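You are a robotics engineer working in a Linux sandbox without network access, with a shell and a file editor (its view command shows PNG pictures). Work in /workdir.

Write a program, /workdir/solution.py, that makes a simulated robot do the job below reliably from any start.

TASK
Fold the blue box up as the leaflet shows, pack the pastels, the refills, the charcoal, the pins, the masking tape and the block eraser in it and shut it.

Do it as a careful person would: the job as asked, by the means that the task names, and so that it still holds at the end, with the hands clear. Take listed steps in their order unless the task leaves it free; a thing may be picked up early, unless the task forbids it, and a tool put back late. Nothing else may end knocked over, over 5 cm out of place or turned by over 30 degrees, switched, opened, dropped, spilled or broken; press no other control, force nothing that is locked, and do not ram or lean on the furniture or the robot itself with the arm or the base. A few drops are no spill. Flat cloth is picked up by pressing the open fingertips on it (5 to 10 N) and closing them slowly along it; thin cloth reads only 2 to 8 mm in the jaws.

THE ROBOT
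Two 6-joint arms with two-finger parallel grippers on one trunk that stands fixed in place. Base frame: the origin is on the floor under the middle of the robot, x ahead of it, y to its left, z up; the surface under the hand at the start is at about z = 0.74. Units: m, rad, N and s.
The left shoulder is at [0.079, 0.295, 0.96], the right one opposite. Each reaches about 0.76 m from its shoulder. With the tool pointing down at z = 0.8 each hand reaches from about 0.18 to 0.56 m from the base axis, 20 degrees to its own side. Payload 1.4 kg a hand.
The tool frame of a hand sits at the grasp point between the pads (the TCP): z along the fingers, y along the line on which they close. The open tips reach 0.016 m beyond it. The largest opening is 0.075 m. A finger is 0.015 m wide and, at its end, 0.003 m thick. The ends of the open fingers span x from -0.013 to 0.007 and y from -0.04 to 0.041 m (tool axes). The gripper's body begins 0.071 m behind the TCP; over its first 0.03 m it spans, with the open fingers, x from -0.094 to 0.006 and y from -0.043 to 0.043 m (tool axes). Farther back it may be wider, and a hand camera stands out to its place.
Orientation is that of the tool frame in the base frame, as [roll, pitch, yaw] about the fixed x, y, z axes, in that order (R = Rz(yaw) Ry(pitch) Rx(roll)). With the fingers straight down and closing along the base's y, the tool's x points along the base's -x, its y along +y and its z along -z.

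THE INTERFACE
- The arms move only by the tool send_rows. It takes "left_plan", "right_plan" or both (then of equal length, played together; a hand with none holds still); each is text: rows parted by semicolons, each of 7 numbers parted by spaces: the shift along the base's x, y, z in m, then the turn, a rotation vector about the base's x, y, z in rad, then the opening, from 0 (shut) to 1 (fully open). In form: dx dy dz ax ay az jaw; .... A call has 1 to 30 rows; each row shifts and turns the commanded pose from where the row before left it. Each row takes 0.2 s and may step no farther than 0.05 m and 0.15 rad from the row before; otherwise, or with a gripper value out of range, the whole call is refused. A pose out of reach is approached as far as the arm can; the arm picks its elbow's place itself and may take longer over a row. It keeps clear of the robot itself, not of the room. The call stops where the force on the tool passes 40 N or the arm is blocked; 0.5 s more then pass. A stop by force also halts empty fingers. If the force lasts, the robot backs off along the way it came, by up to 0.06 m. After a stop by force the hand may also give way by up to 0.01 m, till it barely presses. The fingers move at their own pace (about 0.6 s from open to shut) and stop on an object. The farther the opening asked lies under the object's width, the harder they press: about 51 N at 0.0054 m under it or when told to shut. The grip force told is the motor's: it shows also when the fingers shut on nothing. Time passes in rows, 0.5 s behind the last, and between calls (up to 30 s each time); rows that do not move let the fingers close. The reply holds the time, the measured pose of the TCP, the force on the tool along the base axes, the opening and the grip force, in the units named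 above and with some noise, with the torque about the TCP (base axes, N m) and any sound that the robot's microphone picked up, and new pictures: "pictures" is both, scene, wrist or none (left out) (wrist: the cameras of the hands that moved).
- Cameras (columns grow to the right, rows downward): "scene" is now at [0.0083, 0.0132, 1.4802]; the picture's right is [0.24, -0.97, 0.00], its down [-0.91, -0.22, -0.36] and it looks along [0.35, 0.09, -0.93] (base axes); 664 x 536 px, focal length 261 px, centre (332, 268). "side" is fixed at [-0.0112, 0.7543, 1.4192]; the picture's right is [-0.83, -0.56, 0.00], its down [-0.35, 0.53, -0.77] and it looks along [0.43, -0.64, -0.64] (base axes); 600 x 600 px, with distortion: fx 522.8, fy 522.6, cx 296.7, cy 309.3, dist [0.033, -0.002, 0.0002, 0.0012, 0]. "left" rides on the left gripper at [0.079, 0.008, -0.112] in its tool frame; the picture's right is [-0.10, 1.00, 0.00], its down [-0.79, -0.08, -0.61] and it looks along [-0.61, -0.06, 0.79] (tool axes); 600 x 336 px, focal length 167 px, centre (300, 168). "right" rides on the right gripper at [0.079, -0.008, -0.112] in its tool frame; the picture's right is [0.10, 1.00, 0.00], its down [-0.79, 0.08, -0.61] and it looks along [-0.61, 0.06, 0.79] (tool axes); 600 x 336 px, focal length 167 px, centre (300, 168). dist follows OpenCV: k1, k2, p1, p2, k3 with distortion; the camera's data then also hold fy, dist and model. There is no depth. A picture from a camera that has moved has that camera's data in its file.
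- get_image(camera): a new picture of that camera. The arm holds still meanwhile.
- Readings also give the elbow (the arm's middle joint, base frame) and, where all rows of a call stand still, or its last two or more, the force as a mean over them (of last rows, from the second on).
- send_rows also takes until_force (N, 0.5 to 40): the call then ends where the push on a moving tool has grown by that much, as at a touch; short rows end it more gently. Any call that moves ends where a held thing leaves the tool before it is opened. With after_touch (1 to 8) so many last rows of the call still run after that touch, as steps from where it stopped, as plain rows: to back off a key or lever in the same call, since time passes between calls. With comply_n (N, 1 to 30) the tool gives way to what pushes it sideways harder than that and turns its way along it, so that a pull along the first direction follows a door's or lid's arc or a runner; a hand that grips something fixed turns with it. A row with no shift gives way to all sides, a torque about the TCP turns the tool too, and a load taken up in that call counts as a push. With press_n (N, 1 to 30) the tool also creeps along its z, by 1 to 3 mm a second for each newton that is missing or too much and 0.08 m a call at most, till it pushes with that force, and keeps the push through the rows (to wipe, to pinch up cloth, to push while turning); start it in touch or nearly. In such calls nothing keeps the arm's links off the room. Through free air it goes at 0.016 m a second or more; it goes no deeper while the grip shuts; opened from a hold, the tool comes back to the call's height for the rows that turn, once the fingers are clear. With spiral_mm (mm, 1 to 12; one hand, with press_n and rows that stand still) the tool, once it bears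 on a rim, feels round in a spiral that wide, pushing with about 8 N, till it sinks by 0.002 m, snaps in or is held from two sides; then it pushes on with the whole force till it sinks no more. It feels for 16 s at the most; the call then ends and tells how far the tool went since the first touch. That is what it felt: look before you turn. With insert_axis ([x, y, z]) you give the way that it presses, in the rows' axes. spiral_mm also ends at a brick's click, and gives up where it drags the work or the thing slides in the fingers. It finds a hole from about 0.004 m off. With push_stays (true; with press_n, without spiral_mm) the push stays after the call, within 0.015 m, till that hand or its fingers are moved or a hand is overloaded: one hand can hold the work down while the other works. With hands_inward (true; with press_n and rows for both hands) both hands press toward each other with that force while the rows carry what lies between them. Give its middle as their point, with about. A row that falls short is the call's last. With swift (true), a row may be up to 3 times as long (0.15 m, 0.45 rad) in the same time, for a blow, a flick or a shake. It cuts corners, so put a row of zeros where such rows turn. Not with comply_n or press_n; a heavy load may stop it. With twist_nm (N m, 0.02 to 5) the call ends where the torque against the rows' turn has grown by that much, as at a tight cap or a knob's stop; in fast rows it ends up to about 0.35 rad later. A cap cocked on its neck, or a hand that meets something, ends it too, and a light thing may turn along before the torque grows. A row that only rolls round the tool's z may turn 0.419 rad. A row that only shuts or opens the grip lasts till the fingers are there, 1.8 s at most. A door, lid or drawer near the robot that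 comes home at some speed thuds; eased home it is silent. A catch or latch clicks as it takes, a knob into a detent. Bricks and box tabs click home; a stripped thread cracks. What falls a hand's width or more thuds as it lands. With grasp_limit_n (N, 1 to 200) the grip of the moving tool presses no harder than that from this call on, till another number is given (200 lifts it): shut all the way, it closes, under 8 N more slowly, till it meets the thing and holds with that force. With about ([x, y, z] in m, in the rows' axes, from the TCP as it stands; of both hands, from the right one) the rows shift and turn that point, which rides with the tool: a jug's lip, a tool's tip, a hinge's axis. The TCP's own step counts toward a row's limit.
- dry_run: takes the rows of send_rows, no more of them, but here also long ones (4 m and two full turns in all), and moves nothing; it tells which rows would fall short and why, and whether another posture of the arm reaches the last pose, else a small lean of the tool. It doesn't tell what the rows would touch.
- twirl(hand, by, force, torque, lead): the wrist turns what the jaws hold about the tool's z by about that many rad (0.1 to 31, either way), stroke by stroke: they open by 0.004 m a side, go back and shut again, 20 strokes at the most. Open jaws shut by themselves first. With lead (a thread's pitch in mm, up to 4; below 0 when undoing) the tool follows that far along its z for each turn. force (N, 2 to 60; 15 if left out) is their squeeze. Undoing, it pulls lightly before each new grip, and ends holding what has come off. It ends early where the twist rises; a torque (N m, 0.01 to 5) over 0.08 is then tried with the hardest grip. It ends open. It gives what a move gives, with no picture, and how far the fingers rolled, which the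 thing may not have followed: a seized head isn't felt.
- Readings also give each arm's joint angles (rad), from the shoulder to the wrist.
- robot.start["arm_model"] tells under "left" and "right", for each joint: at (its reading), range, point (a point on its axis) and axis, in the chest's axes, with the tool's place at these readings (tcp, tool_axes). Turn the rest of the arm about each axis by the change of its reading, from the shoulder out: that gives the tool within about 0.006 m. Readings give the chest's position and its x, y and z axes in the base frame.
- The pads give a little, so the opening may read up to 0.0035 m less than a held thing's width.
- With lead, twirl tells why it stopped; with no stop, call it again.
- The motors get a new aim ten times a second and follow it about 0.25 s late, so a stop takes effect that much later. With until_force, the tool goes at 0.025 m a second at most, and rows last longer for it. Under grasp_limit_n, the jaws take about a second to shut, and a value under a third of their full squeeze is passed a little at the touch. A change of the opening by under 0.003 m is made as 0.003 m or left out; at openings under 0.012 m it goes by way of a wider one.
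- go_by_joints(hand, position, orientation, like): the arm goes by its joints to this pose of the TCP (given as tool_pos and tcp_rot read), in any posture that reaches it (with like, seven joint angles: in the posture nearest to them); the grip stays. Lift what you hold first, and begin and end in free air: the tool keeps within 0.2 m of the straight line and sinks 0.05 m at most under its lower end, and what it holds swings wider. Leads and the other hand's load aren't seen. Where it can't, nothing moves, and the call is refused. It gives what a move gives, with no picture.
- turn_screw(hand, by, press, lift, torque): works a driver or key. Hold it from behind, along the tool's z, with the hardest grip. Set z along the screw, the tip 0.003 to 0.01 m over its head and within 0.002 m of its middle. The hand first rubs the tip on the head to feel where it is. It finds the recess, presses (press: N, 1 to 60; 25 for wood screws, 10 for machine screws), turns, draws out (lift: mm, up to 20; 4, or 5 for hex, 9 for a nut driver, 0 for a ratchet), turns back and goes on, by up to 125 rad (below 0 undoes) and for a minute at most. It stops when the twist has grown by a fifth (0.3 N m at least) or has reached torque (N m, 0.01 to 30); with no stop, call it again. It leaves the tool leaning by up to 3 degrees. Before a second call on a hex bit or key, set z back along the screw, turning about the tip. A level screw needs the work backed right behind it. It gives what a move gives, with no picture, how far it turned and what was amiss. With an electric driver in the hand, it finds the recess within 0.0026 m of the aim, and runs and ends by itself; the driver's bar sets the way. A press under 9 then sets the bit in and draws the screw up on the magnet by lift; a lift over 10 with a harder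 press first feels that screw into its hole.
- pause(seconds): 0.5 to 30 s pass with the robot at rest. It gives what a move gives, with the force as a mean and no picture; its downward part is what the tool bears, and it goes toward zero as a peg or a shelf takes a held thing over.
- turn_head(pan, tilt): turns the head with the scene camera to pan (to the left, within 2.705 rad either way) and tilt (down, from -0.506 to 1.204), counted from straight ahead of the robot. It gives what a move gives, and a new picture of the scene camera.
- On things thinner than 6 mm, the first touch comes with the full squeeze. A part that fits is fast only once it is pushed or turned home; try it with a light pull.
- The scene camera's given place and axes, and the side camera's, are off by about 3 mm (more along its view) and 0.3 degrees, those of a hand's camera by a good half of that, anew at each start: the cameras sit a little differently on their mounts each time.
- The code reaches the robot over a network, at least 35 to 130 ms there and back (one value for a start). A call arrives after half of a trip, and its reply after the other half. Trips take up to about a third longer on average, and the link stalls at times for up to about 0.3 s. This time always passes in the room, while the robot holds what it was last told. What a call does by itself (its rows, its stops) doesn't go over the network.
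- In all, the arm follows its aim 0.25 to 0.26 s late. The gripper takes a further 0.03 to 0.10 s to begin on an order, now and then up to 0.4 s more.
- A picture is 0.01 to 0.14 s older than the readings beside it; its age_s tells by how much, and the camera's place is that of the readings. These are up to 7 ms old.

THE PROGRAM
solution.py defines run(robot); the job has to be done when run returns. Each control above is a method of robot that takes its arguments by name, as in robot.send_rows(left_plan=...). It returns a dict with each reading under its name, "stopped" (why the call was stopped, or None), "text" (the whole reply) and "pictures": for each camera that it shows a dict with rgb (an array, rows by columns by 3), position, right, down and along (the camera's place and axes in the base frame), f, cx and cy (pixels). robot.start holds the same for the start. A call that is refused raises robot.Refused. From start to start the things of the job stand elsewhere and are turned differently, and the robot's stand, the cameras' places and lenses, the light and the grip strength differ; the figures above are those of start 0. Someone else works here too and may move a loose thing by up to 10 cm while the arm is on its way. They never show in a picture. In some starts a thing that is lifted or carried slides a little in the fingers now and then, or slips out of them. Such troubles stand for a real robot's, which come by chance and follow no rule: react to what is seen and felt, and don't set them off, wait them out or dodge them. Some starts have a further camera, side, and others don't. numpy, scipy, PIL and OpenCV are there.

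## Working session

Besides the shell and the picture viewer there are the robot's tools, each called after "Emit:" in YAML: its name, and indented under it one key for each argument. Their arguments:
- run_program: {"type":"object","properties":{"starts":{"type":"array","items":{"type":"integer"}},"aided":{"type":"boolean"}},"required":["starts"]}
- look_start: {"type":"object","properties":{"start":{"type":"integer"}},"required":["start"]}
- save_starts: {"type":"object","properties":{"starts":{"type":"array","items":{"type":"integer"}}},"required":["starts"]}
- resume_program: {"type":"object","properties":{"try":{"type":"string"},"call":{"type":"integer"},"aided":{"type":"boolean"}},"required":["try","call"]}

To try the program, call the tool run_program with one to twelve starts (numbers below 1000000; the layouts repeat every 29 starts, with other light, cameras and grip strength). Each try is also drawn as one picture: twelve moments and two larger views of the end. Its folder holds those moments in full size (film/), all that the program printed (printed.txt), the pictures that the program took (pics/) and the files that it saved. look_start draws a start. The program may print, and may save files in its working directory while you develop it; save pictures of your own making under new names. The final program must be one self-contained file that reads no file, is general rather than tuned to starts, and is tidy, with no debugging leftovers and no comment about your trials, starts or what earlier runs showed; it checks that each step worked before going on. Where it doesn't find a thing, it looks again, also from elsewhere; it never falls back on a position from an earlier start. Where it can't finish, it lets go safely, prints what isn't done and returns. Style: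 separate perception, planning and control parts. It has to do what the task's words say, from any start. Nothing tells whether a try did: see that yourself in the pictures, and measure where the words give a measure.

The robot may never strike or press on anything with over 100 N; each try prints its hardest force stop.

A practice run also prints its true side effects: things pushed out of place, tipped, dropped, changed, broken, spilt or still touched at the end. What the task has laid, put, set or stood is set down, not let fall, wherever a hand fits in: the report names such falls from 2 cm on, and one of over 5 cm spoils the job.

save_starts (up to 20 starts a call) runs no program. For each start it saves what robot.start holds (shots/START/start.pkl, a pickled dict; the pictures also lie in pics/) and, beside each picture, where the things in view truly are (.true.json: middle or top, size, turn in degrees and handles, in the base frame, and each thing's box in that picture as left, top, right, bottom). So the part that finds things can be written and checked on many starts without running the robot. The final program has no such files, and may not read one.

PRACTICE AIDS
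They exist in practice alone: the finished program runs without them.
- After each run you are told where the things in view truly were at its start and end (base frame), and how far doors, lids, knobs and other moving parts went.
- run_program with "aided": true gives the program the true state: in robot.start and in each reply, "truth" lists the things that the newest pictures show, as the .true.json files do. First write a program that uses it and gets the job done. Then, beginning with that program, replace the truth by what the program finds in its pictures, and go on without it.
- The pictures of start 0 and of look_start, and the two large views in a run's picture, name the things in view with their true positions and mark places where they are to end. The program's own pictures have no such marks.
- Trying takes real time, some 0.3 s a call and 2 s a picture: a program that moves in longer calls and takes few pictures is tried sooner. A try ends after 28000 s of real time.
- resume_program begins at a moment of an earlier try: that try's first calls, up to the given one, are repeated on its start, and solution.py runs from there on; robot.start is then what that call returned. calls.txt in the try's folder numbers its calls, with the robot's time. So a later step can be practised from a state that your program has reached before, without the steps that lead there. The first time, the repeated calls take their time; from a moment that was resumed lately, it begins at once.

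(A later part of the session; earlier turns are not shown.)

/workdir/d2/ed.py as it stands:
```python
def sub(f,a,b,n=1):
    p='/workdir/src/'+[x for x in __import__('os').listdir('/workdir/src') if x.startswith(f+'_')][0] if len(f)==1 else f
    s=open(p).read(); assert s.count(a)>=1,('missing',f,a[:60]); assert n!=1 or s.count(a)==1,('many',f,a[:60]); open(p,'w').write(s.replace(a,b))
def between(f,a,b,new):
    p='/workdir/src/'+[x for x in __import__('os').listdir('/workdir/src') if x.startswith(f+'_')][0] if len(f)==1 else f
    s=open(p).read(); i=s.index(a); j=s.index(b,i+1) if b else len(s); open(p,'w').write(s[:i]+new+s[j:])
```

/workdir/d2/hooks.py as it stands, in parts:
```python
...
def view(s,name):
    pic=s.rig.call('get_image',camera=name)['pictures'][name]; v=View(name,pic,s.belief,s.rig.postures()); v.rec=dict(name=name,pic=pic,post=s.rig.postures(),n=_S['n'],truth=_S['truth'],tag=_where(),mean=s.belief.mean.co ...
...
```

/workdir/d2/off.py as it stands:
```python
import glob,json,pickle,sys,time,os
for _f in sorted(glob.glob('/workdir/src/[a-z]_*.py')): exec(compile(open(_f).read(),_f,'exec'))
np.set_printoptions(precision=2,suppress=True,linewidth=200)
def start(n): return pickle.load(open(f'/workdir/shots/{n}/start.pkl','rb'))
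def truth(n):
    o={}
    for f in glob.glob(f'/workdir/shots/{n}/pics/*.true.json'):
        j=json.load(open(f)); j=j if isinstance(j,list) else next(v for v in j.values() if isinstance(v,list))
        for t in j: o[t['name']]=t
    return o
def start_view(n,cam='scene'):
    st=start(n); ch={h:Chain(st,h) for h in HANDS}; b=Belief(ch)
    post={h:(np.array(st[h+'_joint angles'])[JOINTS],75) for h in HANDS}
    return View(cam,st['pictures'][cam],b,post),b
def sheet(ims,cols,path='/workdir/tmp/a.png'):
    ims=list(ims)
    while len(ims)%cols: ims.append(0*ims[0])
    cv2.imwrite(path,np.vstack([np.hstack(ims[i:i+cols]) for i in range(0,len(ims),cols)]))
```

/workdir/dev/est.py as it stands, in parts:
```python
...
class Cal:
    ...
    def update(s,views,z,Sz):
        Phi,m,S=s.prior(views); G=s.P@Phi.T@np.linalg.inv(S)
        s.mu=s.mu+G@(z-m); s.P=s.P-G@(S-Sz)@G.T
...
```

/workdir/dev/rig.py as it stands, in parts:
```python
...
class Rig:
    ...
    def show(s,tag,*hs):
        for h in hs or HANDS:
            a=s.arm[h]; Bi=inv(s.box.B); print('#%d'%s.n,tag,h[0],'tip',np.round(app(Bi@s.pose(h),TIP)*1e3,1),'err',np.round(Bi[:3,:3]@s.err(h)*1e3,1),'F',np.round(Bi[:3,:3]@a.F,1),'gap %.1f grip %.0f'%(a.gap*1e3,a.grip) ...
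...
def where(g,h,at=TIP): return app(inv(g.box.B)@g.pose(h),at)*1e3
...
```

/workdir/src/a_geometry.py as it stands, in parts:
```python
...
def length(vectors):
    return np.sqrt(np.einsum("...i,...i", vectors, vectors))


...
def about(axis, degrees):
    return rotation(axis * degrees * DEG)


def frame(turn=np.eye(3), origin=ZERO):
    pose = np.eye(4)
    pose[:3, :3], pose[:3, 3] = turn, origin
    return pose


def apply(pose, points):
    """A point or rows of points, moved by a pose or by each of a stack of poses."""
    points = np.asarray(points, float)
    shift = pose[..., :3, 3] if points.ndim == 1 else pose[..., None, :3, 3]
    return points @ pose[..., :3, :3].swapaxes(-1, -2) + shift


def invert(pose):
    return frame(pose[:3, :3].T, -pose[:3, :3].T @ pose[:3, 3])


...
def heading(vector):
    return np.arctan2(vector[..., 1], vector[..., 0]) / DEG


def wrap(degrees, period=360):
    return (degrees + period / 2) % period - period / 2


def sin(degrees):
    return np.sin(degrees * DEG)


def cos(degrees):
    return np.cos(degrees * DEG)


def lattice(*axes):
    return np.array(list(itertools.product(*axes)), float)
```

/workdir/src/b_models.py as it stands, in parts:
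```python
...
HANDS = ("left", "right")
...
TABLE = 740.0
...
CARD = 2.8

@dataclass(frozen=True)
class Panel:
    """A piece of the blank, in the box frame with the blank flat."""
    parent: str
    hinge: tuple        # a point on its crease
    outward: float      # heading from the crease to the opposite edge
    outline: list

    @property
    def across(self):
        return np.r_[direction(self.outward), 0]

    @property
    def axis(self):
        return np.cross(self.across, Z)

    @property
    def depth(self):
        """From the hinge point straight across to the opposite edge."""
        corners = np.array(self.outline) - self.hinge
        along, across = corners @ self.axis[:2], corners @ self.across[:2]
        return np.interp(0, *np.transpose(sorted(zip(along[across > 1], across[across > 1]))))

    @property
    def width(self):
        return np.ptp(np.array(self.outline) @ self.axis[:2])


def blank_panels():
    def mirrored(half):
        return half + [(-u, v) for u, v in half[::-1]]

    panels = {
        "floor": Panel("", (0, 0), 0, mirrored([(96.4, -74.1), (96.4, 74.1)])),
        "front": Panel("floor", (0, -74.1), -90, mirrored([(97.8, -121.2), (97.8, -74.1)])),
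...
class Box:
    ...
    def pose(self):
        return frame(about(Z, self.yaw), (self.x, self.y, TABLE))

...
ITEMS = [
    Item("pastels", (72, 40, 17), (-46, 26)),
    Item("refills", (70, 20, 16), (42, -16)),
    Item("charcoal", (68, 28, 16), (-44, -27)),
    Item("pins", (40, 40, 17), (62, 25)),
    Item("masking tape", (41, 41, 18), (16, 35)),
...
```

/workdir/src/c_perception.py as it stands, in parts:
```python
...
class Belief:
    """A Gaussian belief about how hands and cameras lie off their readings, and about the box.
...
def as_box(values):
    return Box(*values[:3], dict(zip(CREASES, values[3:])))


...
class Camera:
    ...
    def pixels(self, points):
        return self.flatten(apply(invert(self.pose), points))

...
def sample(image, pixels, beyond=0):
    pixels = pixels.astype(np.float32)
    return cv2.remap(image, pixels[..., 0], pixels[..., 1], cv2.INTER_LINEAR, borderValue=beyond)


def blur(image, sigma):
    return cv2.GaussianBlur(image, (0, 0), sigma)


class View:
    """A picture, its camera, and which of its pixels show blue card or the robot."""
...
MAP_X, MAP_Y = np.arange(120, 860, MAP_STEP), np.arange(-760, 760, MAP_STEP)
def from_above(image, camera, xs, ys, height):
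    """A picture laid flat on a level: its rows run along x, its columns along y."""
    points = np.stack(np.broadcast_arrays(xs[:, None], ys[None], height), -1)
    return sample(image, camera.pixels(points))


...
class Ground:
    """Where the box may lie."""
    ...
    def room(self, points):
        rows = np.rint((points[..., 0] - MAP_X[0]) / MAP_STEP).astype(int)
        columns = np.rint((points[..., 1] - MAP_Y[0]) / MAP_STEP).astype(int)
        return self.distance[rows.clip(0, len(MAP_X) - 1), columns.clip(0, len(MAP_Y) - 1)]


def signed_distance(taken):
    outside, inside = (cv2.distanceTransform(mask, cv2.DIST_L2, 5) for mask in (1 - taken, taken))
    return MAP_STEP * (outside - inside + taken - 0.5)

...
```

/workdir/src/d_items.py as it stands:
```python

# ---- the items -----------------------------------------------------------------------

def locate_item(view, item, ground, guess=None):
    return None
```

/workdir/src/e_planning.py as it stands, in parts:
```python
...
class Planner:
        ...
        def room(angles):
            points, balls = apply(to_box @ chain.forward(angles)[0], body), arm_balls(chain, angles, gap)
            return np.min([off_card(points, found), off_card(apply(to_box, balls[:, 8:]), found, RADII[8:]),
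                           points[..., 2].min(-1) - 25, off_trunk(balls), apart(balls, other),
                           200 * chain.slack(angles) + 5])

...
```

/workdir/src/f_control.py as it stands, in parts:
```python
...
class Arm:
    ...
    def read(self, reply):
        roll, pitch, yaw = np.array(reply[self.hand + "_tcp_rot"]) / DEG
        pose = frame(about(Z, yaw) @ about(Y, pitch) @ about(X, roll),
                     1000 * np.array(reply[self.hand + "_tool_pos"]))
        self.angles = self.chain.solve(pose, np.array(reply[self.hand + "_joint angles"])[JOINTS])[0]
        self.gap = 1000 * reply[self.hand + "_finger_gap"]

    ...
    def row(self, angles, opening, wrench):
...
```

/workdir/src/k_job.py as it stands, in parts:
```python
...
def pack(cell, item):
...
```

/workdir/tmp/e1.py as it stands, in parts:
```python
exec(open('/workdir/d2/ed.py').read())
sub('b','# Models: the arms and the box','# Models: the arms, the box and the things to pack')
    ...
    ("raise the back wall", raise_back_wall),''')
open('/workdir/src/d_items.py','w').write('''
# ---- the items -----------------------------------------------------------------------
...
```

```bash
cd /workdir; export OMP_NUM_THREADS=1; cat > tmp/t2.py <<'E'
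exec(open('/workdir/d2/off.py').read())
ims=[]
for r in ('081_start14','081_start27'):
    L=pickle.load(open(f'/workdir/runs/{r}/log.pkl','rb')); seen=set()
    for x in L:
        if x['name']!='scene' and 'items' in x and x['tag'].startswith('fetch') and x['items'][0][0] not in seen:
            seen.add(x['items'][0][0]); ims.append(cv2.resize(x['pic']['rgb'][60:240,180:420,::-1],None,fx=1.6,fy=1.6,interpolation=cv2.INTER_CUBIC))
sheet(ims,4)
L=pickle.load(open(f'/workdir/runs/081_start27/log.pkl','rb'))
x=[x for x in L if x['name']!='scene'][-1]; s=[x for x in L if x['name']=='scene'][-1]
cv2.imwrite('/workdir/tmp/b.png',np.vstack([cv2.resize(x['pic']['rgb'][:,:,::-1],None,fx=2,fy=2),cv2.resize(s['pic']['rgb'][130:380,32:632,::-1],None,fx=2,fy=2)]))
E
python3 tmp/t2.py
```

```text
(no output)
```

View /workdir/tmp/a.png

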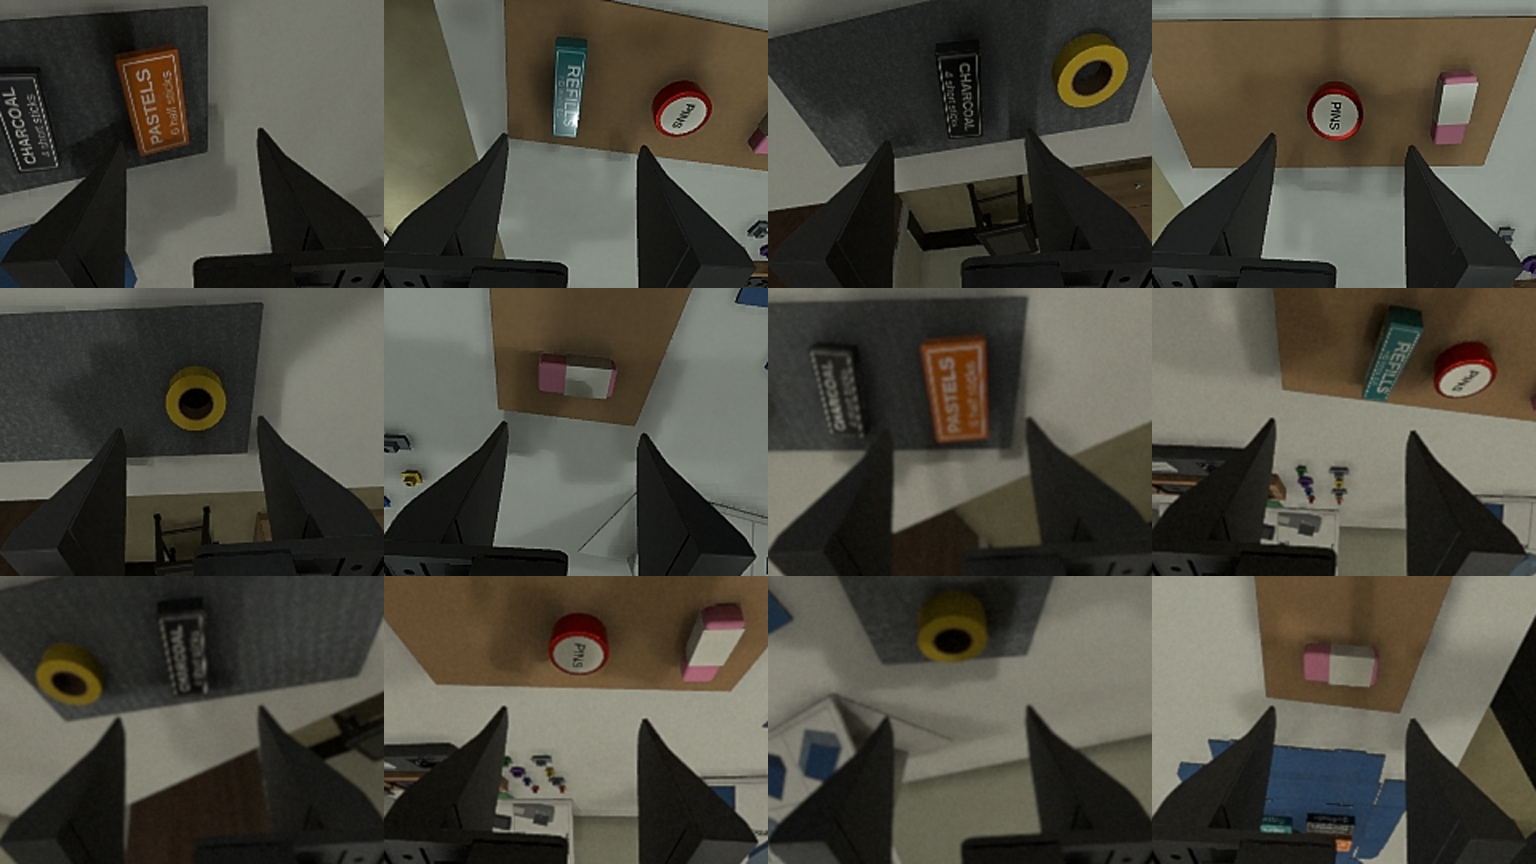

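View /workdir/tmp/b.png

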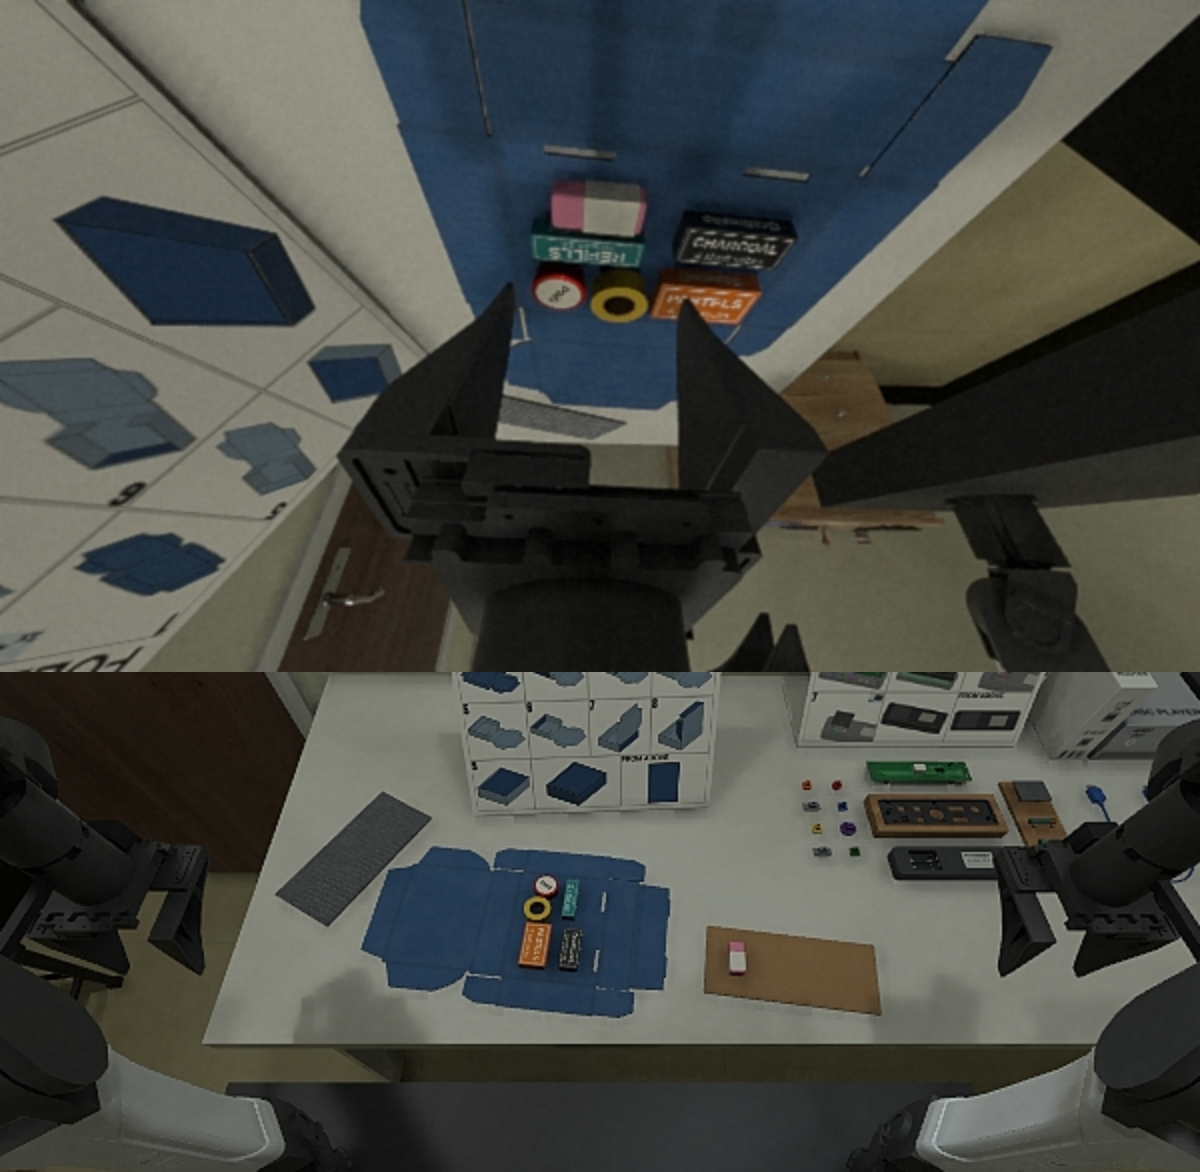

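```bash
cd /workdir; export OMP_NUM_THREADS=1; cat > tmp/t2.py <<'E'
exec(open('/workdir/d2/off.py').read())
names=[i.name for i in ITEMS]
ims=[]; cols={n:[] for n in names+['felt','cork','blue']}
for n in range(29):
    v,b=start_view(n); T=truth(n); row=[]
    for it in ITEMS:
        t=T.get(it.name)
        if not t: row.append(np.zeros((60,100,3),np.float32)); continue
        P=frame(about(Z,t['yaw']),np.array(t['centre'])*1e3+t['size'][2]*500*Z)
        g=np.stack(np.broadcast_arrays(np.arange(-50,50.)[None],np.arange(-30,30.)[:,None],0),-1)
        px=v.camera.pixels(apply(P,g.reshape(-1,3))).reshape(60,100,2)
        im=sample(v.colour,px); row.append(im)
        if sample(v.free,px).min()>.9:
            m={'pastels':im[18:42,26:74],'refills':im[26:34,26:74],'charcoal':im[22:38,26:74],'pins':im[28:32,31:35],'masking tape':im[28:32,32:37],'block eraser':im[25:35,28:36]}[it.name]
            cols[it.name].append(m.mean((0,1)))
            if it.name=='charcoal': cols['felt'].append(im[:4].mean((0,1)))
            if it.name=='refills': cols['cork'].append(im[:4].mean((0,1)))
    ims.append((np.clip(np.hstack(row),0,1.2)*210).astype(np.uint8)[...,::-1])
sheet(ims[:24],2)
for k,c in cols.items():
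    if c: c=np.array(c); print(k,len(c),np.percentile(c,10,0),np.median(c,0),np.percentile(c,90,0))
E
python3 tmp/t2.py
```

```text
pastels 15 [0.97 0.61 0.32] [1.11 0.68 0.37] [1.17 0.74 0.43]
refills 11 [0.42 0.72 0.75] [0.5  0.78 0.81] [0.57 0.83 0.87]
charcoal 15 [0.34 0.34 0.35] [0.39 0.39 0.41] [0.48 0.48 0.5 ]
pins 12 [0.43 0.1  0.06] [0.63 0.45 0.34] [1.09 1.04 1.03]
masking tape 15 [0.81 0.67 0.29] [0.93 0.81 0.41] [1.1  0.97 0.51]
block eraser 11 [1.05 0.91 0.93] [1.13 1.06 1.09] [1.17 1.11 1.12]
felt 15 [0.27 0.27 0.28] [0.41 0.42 0.45] [0.47 0.48 0.51]
cork 11 [0.66 0.52 0.39] [0.69 0.54 0.4 ] [0.9  0.83 0.76]
```

View /workdir/tmp/a.png

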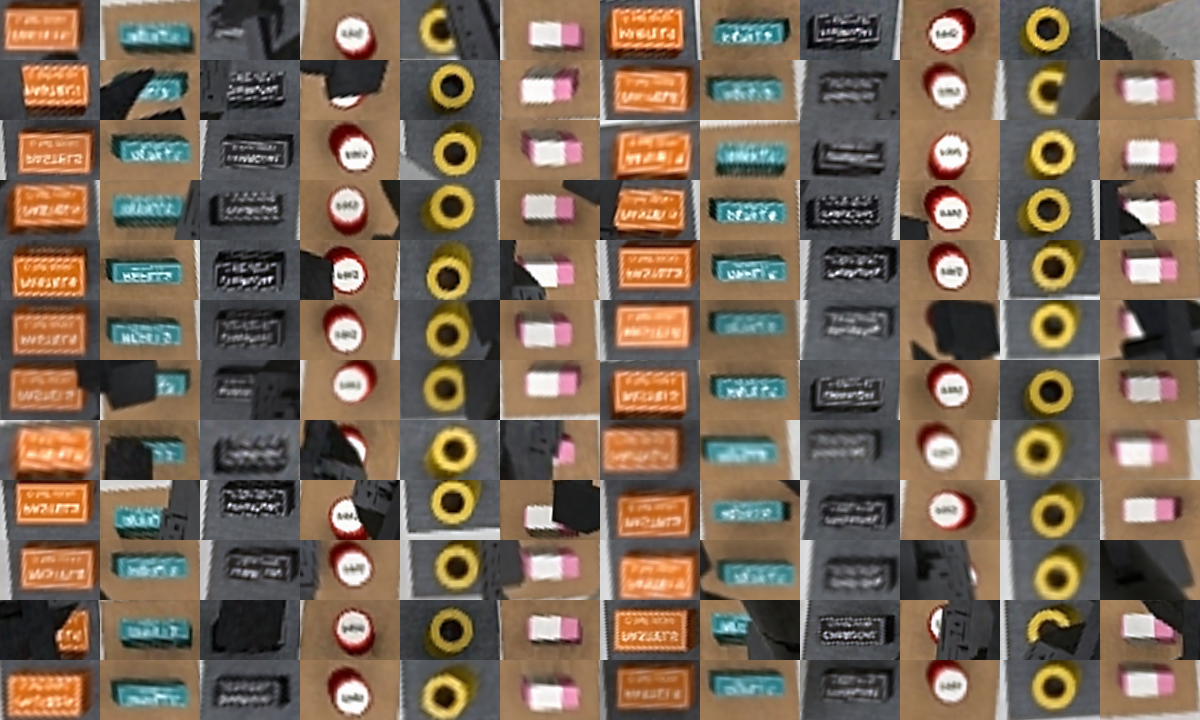

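```bash
cd /workdir; export OMP_NUM_THREADS=1; cat > tmp/e2.py <<'E'
exec(open('/workdir/d2/ed.py').read())
between('b','@dataclass(frozen=True)\nclass Item:',None,'''@dataclass(frozen=True)
class Item:
    """A thing to pack.  Its spot is the pose of the middle of its underside, x along its length."""
    name: str
    size: tuple         # length, width, height
    slot: tuple         # where it goes on the floor of the box, its length along u
    bands: tuple        # (colour, from, to) along its length; the most telling one first

    @property
    def round(self):
        return self.size[0] == self.size[1]

    @property
    def home(self):
        return frame(origin=(*self.slot, CARD))

    def rim(self, start, end):
        """Points round the foot of a band, a quarter of them on each side, and their normals."""
        turns = np.arange(-41.25, 315, 7.5)
        rays = np.c_[cos(turns), sin(turns), 0 * turns]
        normals = rays if self.round else rays.round() * (abs(rays) == abs(rays).max(1, keepdims=True))
        half = np.array([end - start, self.size[1], 0]) / 2
        return rays / (rays * normals).sum(1, keepdims=True) * half + (start + end) / 2 * X, normals


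# The slots leave room for the fingers, and along the walls for the lid's wings and flap.
ITEMS = [
    Item("pastels", (72, 40, 17), (-46, 26), (("orange", -36, 36),)),
    Item("refills", (70, 20, 16), (42, -16), (("teal", -35, 35),)),
    Item("charcoal", (68, 28, 16), (-44, -27), (("black", -34, 34),)),
    Item("pins", (40, 40, 17), (62, 25), (("red", -20, 20),)),
    Item("masking tape", (41, 41, 18), (16, 35), (("yellow", -20.5, 20.5),)),
    Item("block eraser", (52, 22, 16), (42, -43), (("pink", 9, 26), ("white", -23, 9)))]
''')
open('/workdir/src/d_items.py','w').write('''
# ---- the items -----------------------------------------------------------------------

HUES = {"orange": (24, 14, 0.45), "teal": (182, 20, 0.1), "red": (2, 16, 0.42), "yellow": (48, 14, 0.3),
        "pink": (335, 26, 0.08)}    # hue, how far off it may be, least saturation


def ramp(values, low, high):
    return np.clip((values - low) / (high - low), 0, 1)


def colour_key(view, colour):
    """For each pixel, from 0 to 1, how well it shows this colour."""
    hue, saturation, value = cv2.split(cv2.cvtColor(blur(view.colour, 0.6), cv2.COLOR_RGB2HSV))
    if colour == "white":
        return ramp(saturation, 0.35, 0.15) * ramp(value, 0.25, 0.6)
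    if colour == "black":
        window = 41 if view.name in HANDS else 15
        around = cv2.morphologyEx(cv2.medianBlur(np.clip(160 * value, 0, 255).astype(np.uint8), window),
                                  cv2.MORPH_CLOSE, np.ones((window, window))) / np.float32(160)
        return ramp(value / (around + 0.02), 0.9, 0.45) * ramp(value, 0.5, 0.35)
    middle, span, least = HUES[colour]
    return ramp(abs(wrap(hue - middle)), span, span / 2) * ramp(saturation, least, least + 0.2)


def silhouette_score(view, keys, item, spots, width):
    """How sharply an item's colours end at its outline, if it lies on each of these spots."""
    scores = []
    for colour, start, end in item.bands:
        points, normals = item.rim(start, end)
        place, outward = apply(spots, points), normals @ spots[:, :3, :3].swapaxes(1, 2)
        facing = (((view.camera.pose[:3, 3] - place) * outward).sum(2) > 0) & (
            (points * normals).sum(1) > item.size[1] / 2 - 1)
        place[..., 2] += item.size[2] * ~facing
        inner, outer = (view.camera.pixels(place + side * width * outward) for side in (-1, 1))
        contrast = (sample(keys[colour], inner) - sample(keys[colour], outer)) * np.where(facing, 0.7, 1.2)
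        contrast = np.where(sample(view.free, inner) > 0.5, contrast, 0.15)
        sides = contrast.reshape(len(spots), 4, -1).mean(2)
        scores.append(0.7 * sides.mean(1) + 0.3 * sides.min(1))
    return np.average(scores, axis=0, weights=[2, 1][:len(scores)])


def blobs(view, key, item, xs, ys, count):
    """The likeliest (x, y, yaw) of the item's first band on a map."""
    step, (_, start, end) = xs[1] - xs[0], item.bands[0]
    seen = from_above(key * view.free, view.camera, xs, ys, TABLE + 4 + 0.6 * item.size[2])
    grid = np.stack(np.meshgrid(*[step * np.arange(-18, 19)] * 2, indexing="ij"), -1)
    yaws, scores = [0] if item.round else range(0, 180, 15), []
    for yaw in yaws:
        local = abs(grid @ about(Z, yaw)[:2, :2])
        off = (length(local) - item.size[1] / 2 if item.round
               else (local - [(end - start) / 2, item.size[1] / 2]).max(2))
        inner, outer = (off > -6) & (off < 1), (off > 5) & (off < 12)
        scores.append(cv2.filter2D(seen, -1, inner / inner.sum() - outer / outer.sum()))
    best = np.max(scores, axis=0)
    peaks = np.argwhere((best == cv2.dilate(best, np.ones((7, 7)))) & (best > 0.08))
    peaks = sorted(peaks, key=lambda peak: -best[tuple(peak)])[:count]
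    return [(xs[row], ys[column], yaws[np.argmax([score[row, column] for score in scores])])
            for row, column in peaks]


def fit_item(view, keys, item, ground, place):
    """Slide an item from (x, y, yaw) of its first band onto its silhouette: (score, spot)."""
    middle = frame(origin=-sum(item.bands[0][1:]) / 2 * X)
    level = ground.level(np.array(place[:2]))
    pixel = length(view.camera.pose[:3, 3] - (*place[:2], level)) / view.camera.focal
    for step in (4, 2, 1, 0.5):
        turns = [0] if item.round else 2.5 * step * np.arange(-2, 3)
        if step == 4 and len(item.bands) > 1:
            turns = range(0, 360, 10)
        places = place + lattice(step * np.arange(-2, 3), step * np.arange(-2, 3), turns)
        spots = np.array([frame(about(Z, yaw), (x, y, level)) for x, y, yaw in places]) @ middle
        scores = np.mean([silhouette_score(view, keys, item, spots, width * max(step / 2, pixel))
                          for width in (1, 1.8)], axis=0)
        place = places[scores.argmax()]
    return scores.max(), spots[scores.argmax()]


def locate_item(view, item, ground, near=None):
    """The spot of an item, anywhere on the table or near an expected one; None if it doesn't show."""
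    keys = {colour: colour_key(view, colour) for colour, _, _ in item.bands}
    if near is None:
        xs, ys = np.arange(ground.edge - 20, 780, 3), np.arange(-720, 620, 3)
    else:
        xs, ys = near[:2, 3:] + np.arange(-150, 151, 3)
    fits = [fit_item(view, keys, item, ground, place)
            for place in blobs(view, keys[item.bands[0][0]], item, xs, ys, 6)]
    view.fits = fits
    score, spot = max(fits, key=lambda fit: fit[0], default=(0, None))
    return spot if score > 0.1 else None
''')
sub('c','''        return self.distance[rows.clip(0, len(MAP_X) - 1), columns.clip(0, len(MAP_Y) - 1)]
''','''        return self.distance[rows.clip(0, len(MAP_X) - 1), columns.clip(0, len(MAP_Y) - 1)]

    def level(self, point):
        """The height at which a thing lies: on a pad, or else on the box or the table."""
        return TABLE + (5 if self.room(point) < 0 else 2)
''')
E
python3 tmp/e2.py; cat > d2/it.py <<'E'
# it.py runs... : item finder on logged pictures
exec(open('/workdir/d2/off.py').read())
def tspot(t): return frame(about(Z,t['yaw']),np.array(t['centre'])*1e3-t['size'][2]*500*Z)
def load(r):
    L=pickle.load(open(f'/workdir/runs/{r}/log.pkl','rb')); S=pickle.load(open(f'/workdir/runs/{r}/states.pkl','rb')); d=pickle.loads(S[max(S)])[1][2]
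    g=Ground(**d['ground'][2]); ch={}
    for h in HANDS: ch[h]=object.__new__(Chain); ch[h].__dict__.update(d['belief'][2]['chains'][h][2])
    return L,g,Belief(ch)
def draw(v,it,spot,z=3,size=(50,40)):
    c=v.camera.pixels(spot[:3,3]+8*Z); im=cv2.getRectSubPix((np.clip(v.colour,0,1.2)*210).astype(np.uint8)[...,::-1].copy(),(2*size[0],2*size[1]),tuple(c)); im=cv2.resize(im,None,fx=z,fy=z,interpolation=cv2.INTER_CUBIC)
    for _,a,b in it.bands:
        P=v.camera.pixels(apply(spot,it.rim(a,b)[0]+it.size[2]*Z))
        for p in (P-c+size)*z: cv2.circle(im,tuple(int(k) for k in p),1,(0,255,0),-1)
    return im
if __name__=='__main__':
  ims=[]; ST={}
  for r in sys.argv[2:]:
    L,g,b=load(r); first=True
    for x in L:
        if 'items' not in x: continue
        kind='scene' if x['name']=='scene' else x['tag'].split(':')[0]
        if kind not in sys.argv[1]: continue
        b.mean=x.get('post_mean',x['mean']); v=View(x['name'],x['pic'],b,x['post'])
        for nm,near,_ in x['items']:
            it=next(i for i in ITEMS if i.name==nm); t=x['truth'].get(nm); t0=time.time()
            s=locate_item(v,it,g,*near); dt=time.time()-t0
            if not t: continue
            T=tspot(t); f=[(sc,sp) for sc,sp in v.fits if length(sp[:2,3]-T[:2,3])<18]; o=[sc for sc,sp in v.fits if length(sp[:2,3]-T[:2,3])>=18]
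            sc,sp=max(f,key=lambda e:e[0],default=(0,None)); e=np.full(3,np.nan)
            if sp is not None:
                if kind=='stow': tb=x['truth']['blue box']; T=as_box(x['box']).pose@invert(frame(about(Z,tb['yaw']),(*np.array(tb['centre'][:2])*1e3,TABLE)))@T
                e=np.r_[sp[:2,3]-T[:2,3],0 if it.round else wrap(heading(sp[:2,0])-heading(T[:2,0]),180)]
                if kind!='scene': ims.append(draw(v,it,sp,2))
            ST.setdefault((kind,nm),[]).append([sc,max(o,default=0),*e,dt])
            if sc<max(o,default=0)+0.08 or sc<0.2 or abs(e[2])>6: print(r,x['n'],kind,nm,'%.2f other %.2f'%(sc,max(o,default=0)),e.round(1))
  for k,a in sorted(ST.items()): a=np.array(a); print(k,len(a),'score min %.2f med %.2f other max %.2f'%(a[:,0].min(),np.median(a[:,0]),a[:,1].max()),'err rms',np.sqrt(np.nanmean(a[:,2:5]**2,0)).round(1),'max',np.nanmax(abs(a[:,2:5]),0).round(1),'%.2fs'%a[:,5].mean())
  if ims: sheet(ims[:42],7)
E
python3 d2/it.py scene,fetch,stow 081_start14 081_start15 081_start27 081_start5
```

```text
081_start14 16 scene refills 0.54 other 0.15 [-1.   1.5 -9. ]
081_start14 16 scene pins 0.18 other 0.15 [-2.5  1.5  0. ]
081_start14 16 scene block eraser 0.59 other 0.00 [ -0.1   3.4 -23. ]
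081_start14 34 scene refills 0.53 other 0.24 [-1.   1.5 -9. ]
081_start14 34 scene pins 0.17 other 0.14 [-2.  1.  0.]
081_start14 36 fetch refills 0.29 other 0.24 [-2.5  0.5  2.2]
081_start14 65 scene pins 0.18 other 0.14 [-2.   1.5  0. ]
081_start14 65 scene block eraser 0.60 other 0.14 [  0.4   3.4 -23. ]
081_start14 67 fetch charcoal 0.29 other 0.31 [-11.5   1.    2.2]
081_start14 79 stow charcoal 0.21 other 0.28 [  2.  -12.8  -5.9]
081_start14 82 fetch charcoal 0.27 other 0.28 [-8.5 -1.5 -0.5]
081_start14 95 stow charcoal 0.29 other 0.29 [-2.5 -3.2 -1.1]
081_start14 98 scene pins 0.17 other 0.15 [-2.  2.  0.]
081_start14 98 scene block eraser 0.58 other 0.15 [ -0.1   3.4 -23. ]
081_start14 128 scene block eraser 0.60 other 0.37 [ -2.1   3.4 -23. ]
081_start14 159 scene block eraser 0.60 other 0.36 [ -2.1   3.4 -23. ]
081_start15 16 scene charcoal 0.00 other 0.47 [nan nan nan]
081_start15 16 scene pins 0.14 other 0.16 [6.  2.5 0. ]
081_start15 16 scene block eraser 0.57 other 0.00 [  6.8   4.4 -20.5]
081_start15 30 stow pastels 0.26 other 0.21 [ -0.6   0.4 -14.1]
081_start15 33 scene charcoal 0.00 other 0.48 [nan nan nan]
081_start15 33 scene pins 0.13 other 0.15 [6.5 2.5 0. ]
081_start15 33 scene block eraser 0.56 other 0.12 [  7.5   4.2 -23. ]
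081_start15 49 scene charcoal 0.00 other 0.56 [nan nan nan]
081_start15 49 scene pins 0.13 other 0.14 [7.  2.5 0. ]
081_start15 49 scene block eraser 0.55 other 0.12 [  7.8   4.1 -25.5]
081_start15 51 fetch charcoal 0.00 other 0.20 [nan nan nan]
081_start15 58 scene charcoal 0.38 other 0.48 [-3.   3.5  1. ]
081_start15 58 scene pins 0.13 other 0.15 [7.  2.5 0. ]
081_start15 58 scene block eraser 0.56 other 0.12 [  7.4   4.4 -19.3]
081_start15 60 fetch charcoal 0.00 other 0.26 [nan nan nan]
081_start15 72 stow charcoal 0.34 other 0.33 [-9.  -1.7 87.9]
081_start15 75 fetch charcoal 0.31 other 0.26 [0.  0.5 0. ]
081_start15 87 stow charcoal 0.23 other 0.21 [  2.   -1.8 -89.2]
081_start15 90 scene pins 0.13 other 0.15 [6.5 2.  0. ]
081_start15 90 scene block eraser 0.54 other 0.17 [  7.8   4.4 -20.5]
081_start15 103 stow pins 0.14 other 0.10 [1.1 5.3 0. ]
081_start15 121 scene block eraser 0.56 other 0.31 [  8.3   4.1 -25.5]
081_start15 150 scene block eraser 0.55 other 0.28 [  8.5   4.2 -23. ]
081_start15 152 fetch block eraser 0.50 other 0.00 [ 1.1  2.9 -6.7]
081_start27 16 scene refills 0.63 other 0.26 [ 4.  -2.5  6.5]
081_start27 16 scene charcoal 0.00 other 0.53 [nan nan nan]
081_start27 16 scene block eraser 0.74 other 0.00 [  2.7   5.9 -23.8]
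081_start27 29 stow pastels 0.29 other 0.26 [-2.5  4.7 -0.1]
081_start27 32 scene refills 0.63 other 0.26 [ 4.  -3.   6.5]
081_start27 32 scene charcoal 0.00 other 0.53 [nan nan nan]
081_start27 32 scene block eraser 0.74 other 0.11 [  2.7   5.9 -23.8]
081_start27 34 fetch refills 0.27 other 0.20 [ 0.  -1.5  0.2]
081_start27 50 scene charcoal 0.00 other 0.52 [nan nan nan]
081_start27 50 scene block eraser 0.75 other 0.11 [  3.2   5.9 -23.8]
081_start27 63 stow charcoal 0.34 other 0.27 [  0.4 -10.3  -1.6]
081_start27 66 scene block eraser 0.74 other 0.10 [  3.2   6.4 -23.8]
081_start27 79 stow pins 0.17 other 0.11 [6.3 8.9 0. ]
081_start27 82 scene block eraser 0.74 other 0.34 [  3.2   6.4 -23.8]
081_start27 98 scene block eraser 0.74 other 0.33 [  3.2   5.9 -23.8]
081_start5 16 scene refills 0.54 other 0.00 [0. 3. 8.]
081_start5 16 scene pins 0.22 other 0.17 [2.5 0.  0. ]
081_start5 16 scene block eraser 0.64 other 0.00 [ 1.1 -0.4 14. ]
081_start5 33 scene refills 0.54 other 0.00 [0. 3. 8.]
081_start5 33 scene pins 0.22 other 0.17 [3. 0. 0.]
081_start5 33 scene block eraser 0.64 other 0.09 [ 1.6 -0.9 14. ]
081_start5 51 scene pins 0.23 other 0.17 [2.5 0.  0. ]
081_start5 51 scene block eraser 0.64 other 0.10 [ 1.1 -0.4 14. ]
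081_start5 79 stow charcoal 0.25 other 0.30 [  6.5 -13.3  -0.6]
081_start5 82 scene pins 0.22 other 0.17 [1.  0.5 0. ]
081_start5 82 scene block eraser 0.64 other 0.15 [-0.4  0.1 14. ]
081_start5 99 scene block eraser 0.64 other 0.37 [-0.4  0.1 14. ]
081_start5 115 scene block eraser 0.64 other 0.36 [-0.4  0.1 14. ]
('fetch', 'block eraser') 9 score min 0.50 med 0.56 other max 0.34 err rms [7.7 3.8 3.3] max [10.5  5.9  6.7] 0.16s
('fetch', 'charcoal') 7 score min 0.00 med 0.29 other max 0.33 err rms [8.  7.4 1.1] max [11.5 13.   2.2] 0.07s
('fetch', 'masking tape') 6 score min 0.40 med 0.49 other max 0.14 err rms [4.7 4.7 0. ] max [7. 7. 0.] 0.02s
('fetch', 'pastels') 4 score min 0.39 med 0.49 other max 0.29 err rms [2.6 3.7 3.3] max [4. 7. 6.] 0.07s
('fetch', 'pins') 5 score min 0.31 med 0.42 other max 0.11 err rms [4.7 1.9 0. ] max [7.5 3.  0. ] 0.01s
('fetch', 'refills') 6 score min 0.27 med 0.40 other max 0.24 err rms [2.4 2.4 1.6] max [5.  4.5 2.2] 0.05s
('scene', 'block eraser') 27 score min 0.54 med 0.64 other max 0.43 err rms [ 4.8  4.1 20. ] max [ 8.5  6.4 25.5] 0.20s
('scene', 'charcoal') 13 score min 0.00 med 0.38 other max 0.56 err rms [7.4 2.3 3.2] max [11.5  3.5  4.5] 0.11s
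('scene', 'masking tape') 21 score min 0.78 med 0.82 other max 0.14 err rms [3.6 4.9 0. ] max [7. 8. 0.] 0.02s
('scene', 'pastels') 4 score min 0.63 med 0.67 other max 0.25 err rms [4.3 2.4 0.9] max [7.5 3.5 1. ] 0.10s
('scene', 'pins') 17 score min 0.13 med 0.18 other max 0.17 err rms [4.7 2.6 0. ] max [7.  4.5 0. ] 0.02s
('scene', 'refills') 8 score min 0.37 med 0.54 other max 0.26 err rms [2.2 3.9 7.1] max [4.  6.5 9. ] 0.07s
('stow', 'block eraser') 7 score min 0.58 med 0.67 other max 0.36 err rms [0.8 3.9 2.5] max [1.3 4.7 4.5] 0.21s
('stow', 'charcoal') 6 score min 0.21 med 0.27 other max 0.33 err rms [ 4.8  8.8 51.2] max [ 9.  13.3 89.2] 0.07s
('stow', 'masking tape') 6 score min 0.53 med 0.63 other max 0.14 err rms [4.7 0.8 0. ] max [5.9 1.2 0. ] 0.02s
('stow', 'pastels') 4 score min 0.26 med 0.35 other max 0.26 err rms [2.2 2.4 7.1] max [ 3.3  4.7 14.1] 0.07s
('stow', 'pins') 5 score min 0.14 med 0.21 other max 0.11 err rms [5.4 5.7 0. ] max [8.6 8.9 0. ] 0.01s
('stow', 'refills') 5 score min 0.48 med 0.55 other max 0.28 err rms [2.4 0.4 0.5] max [4.6 0.7 0.8] 0.06s
```

```bash
cd /workdir; export OMP_NUM_THREADS=1; cat > tmp/t3.py <<'E'
__name__='x'
exec(open('/workdir/d2/it.py').read())
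rows=[]
for r in('081_start14','081_start15','081_start5'):
    L,g,b=load(r); row={}
    for x in L:
        if 'items' in x and x['tag'].startswith('fetch') and x['items'][0][0] not in row:
            nm=x['items'][0][0]; it=next(i for i in ITEMS if i.name==nm); b.mean=x['mean']; v=View(x['name'],x['pic'],b,x['post']); T=tspot(x['truth'][nm])
            locate_item(v,it,g,T); f=[(sc,sp) for sc,sp in v.fits if length(sp[:2,3]-T[:2,3])<18]
            if f: T[:2,3]=max(f,key=lambda e:e[0])[1][:2,3]
            G=np.stack(np.broadcast_arrays(np.arange(-42,42,1/3)[None],-np.arange(-30,30,1/3)[:,None],it.size[2]),-1)
            im=sample(v.colour,v.camera.pixels(apply(T,G))); 
            im=(np.clip(im,0,1.25)*200).astype(np.uint8)[...,::-1].copy()
            for k in range(-40,41,10): cv2.line(im,(126+3*k,0),(126+3*k,6),(0,255,0)); cv2.line(im,(0,90+3*k),(6,90+3*k),(0,255,0))
            row[nm]=im
    rows+=[row[i.name] for i in ITEMS]
sheet(rows,6)
E
python3 tmp/t3.py
```

```text
(no output)
```

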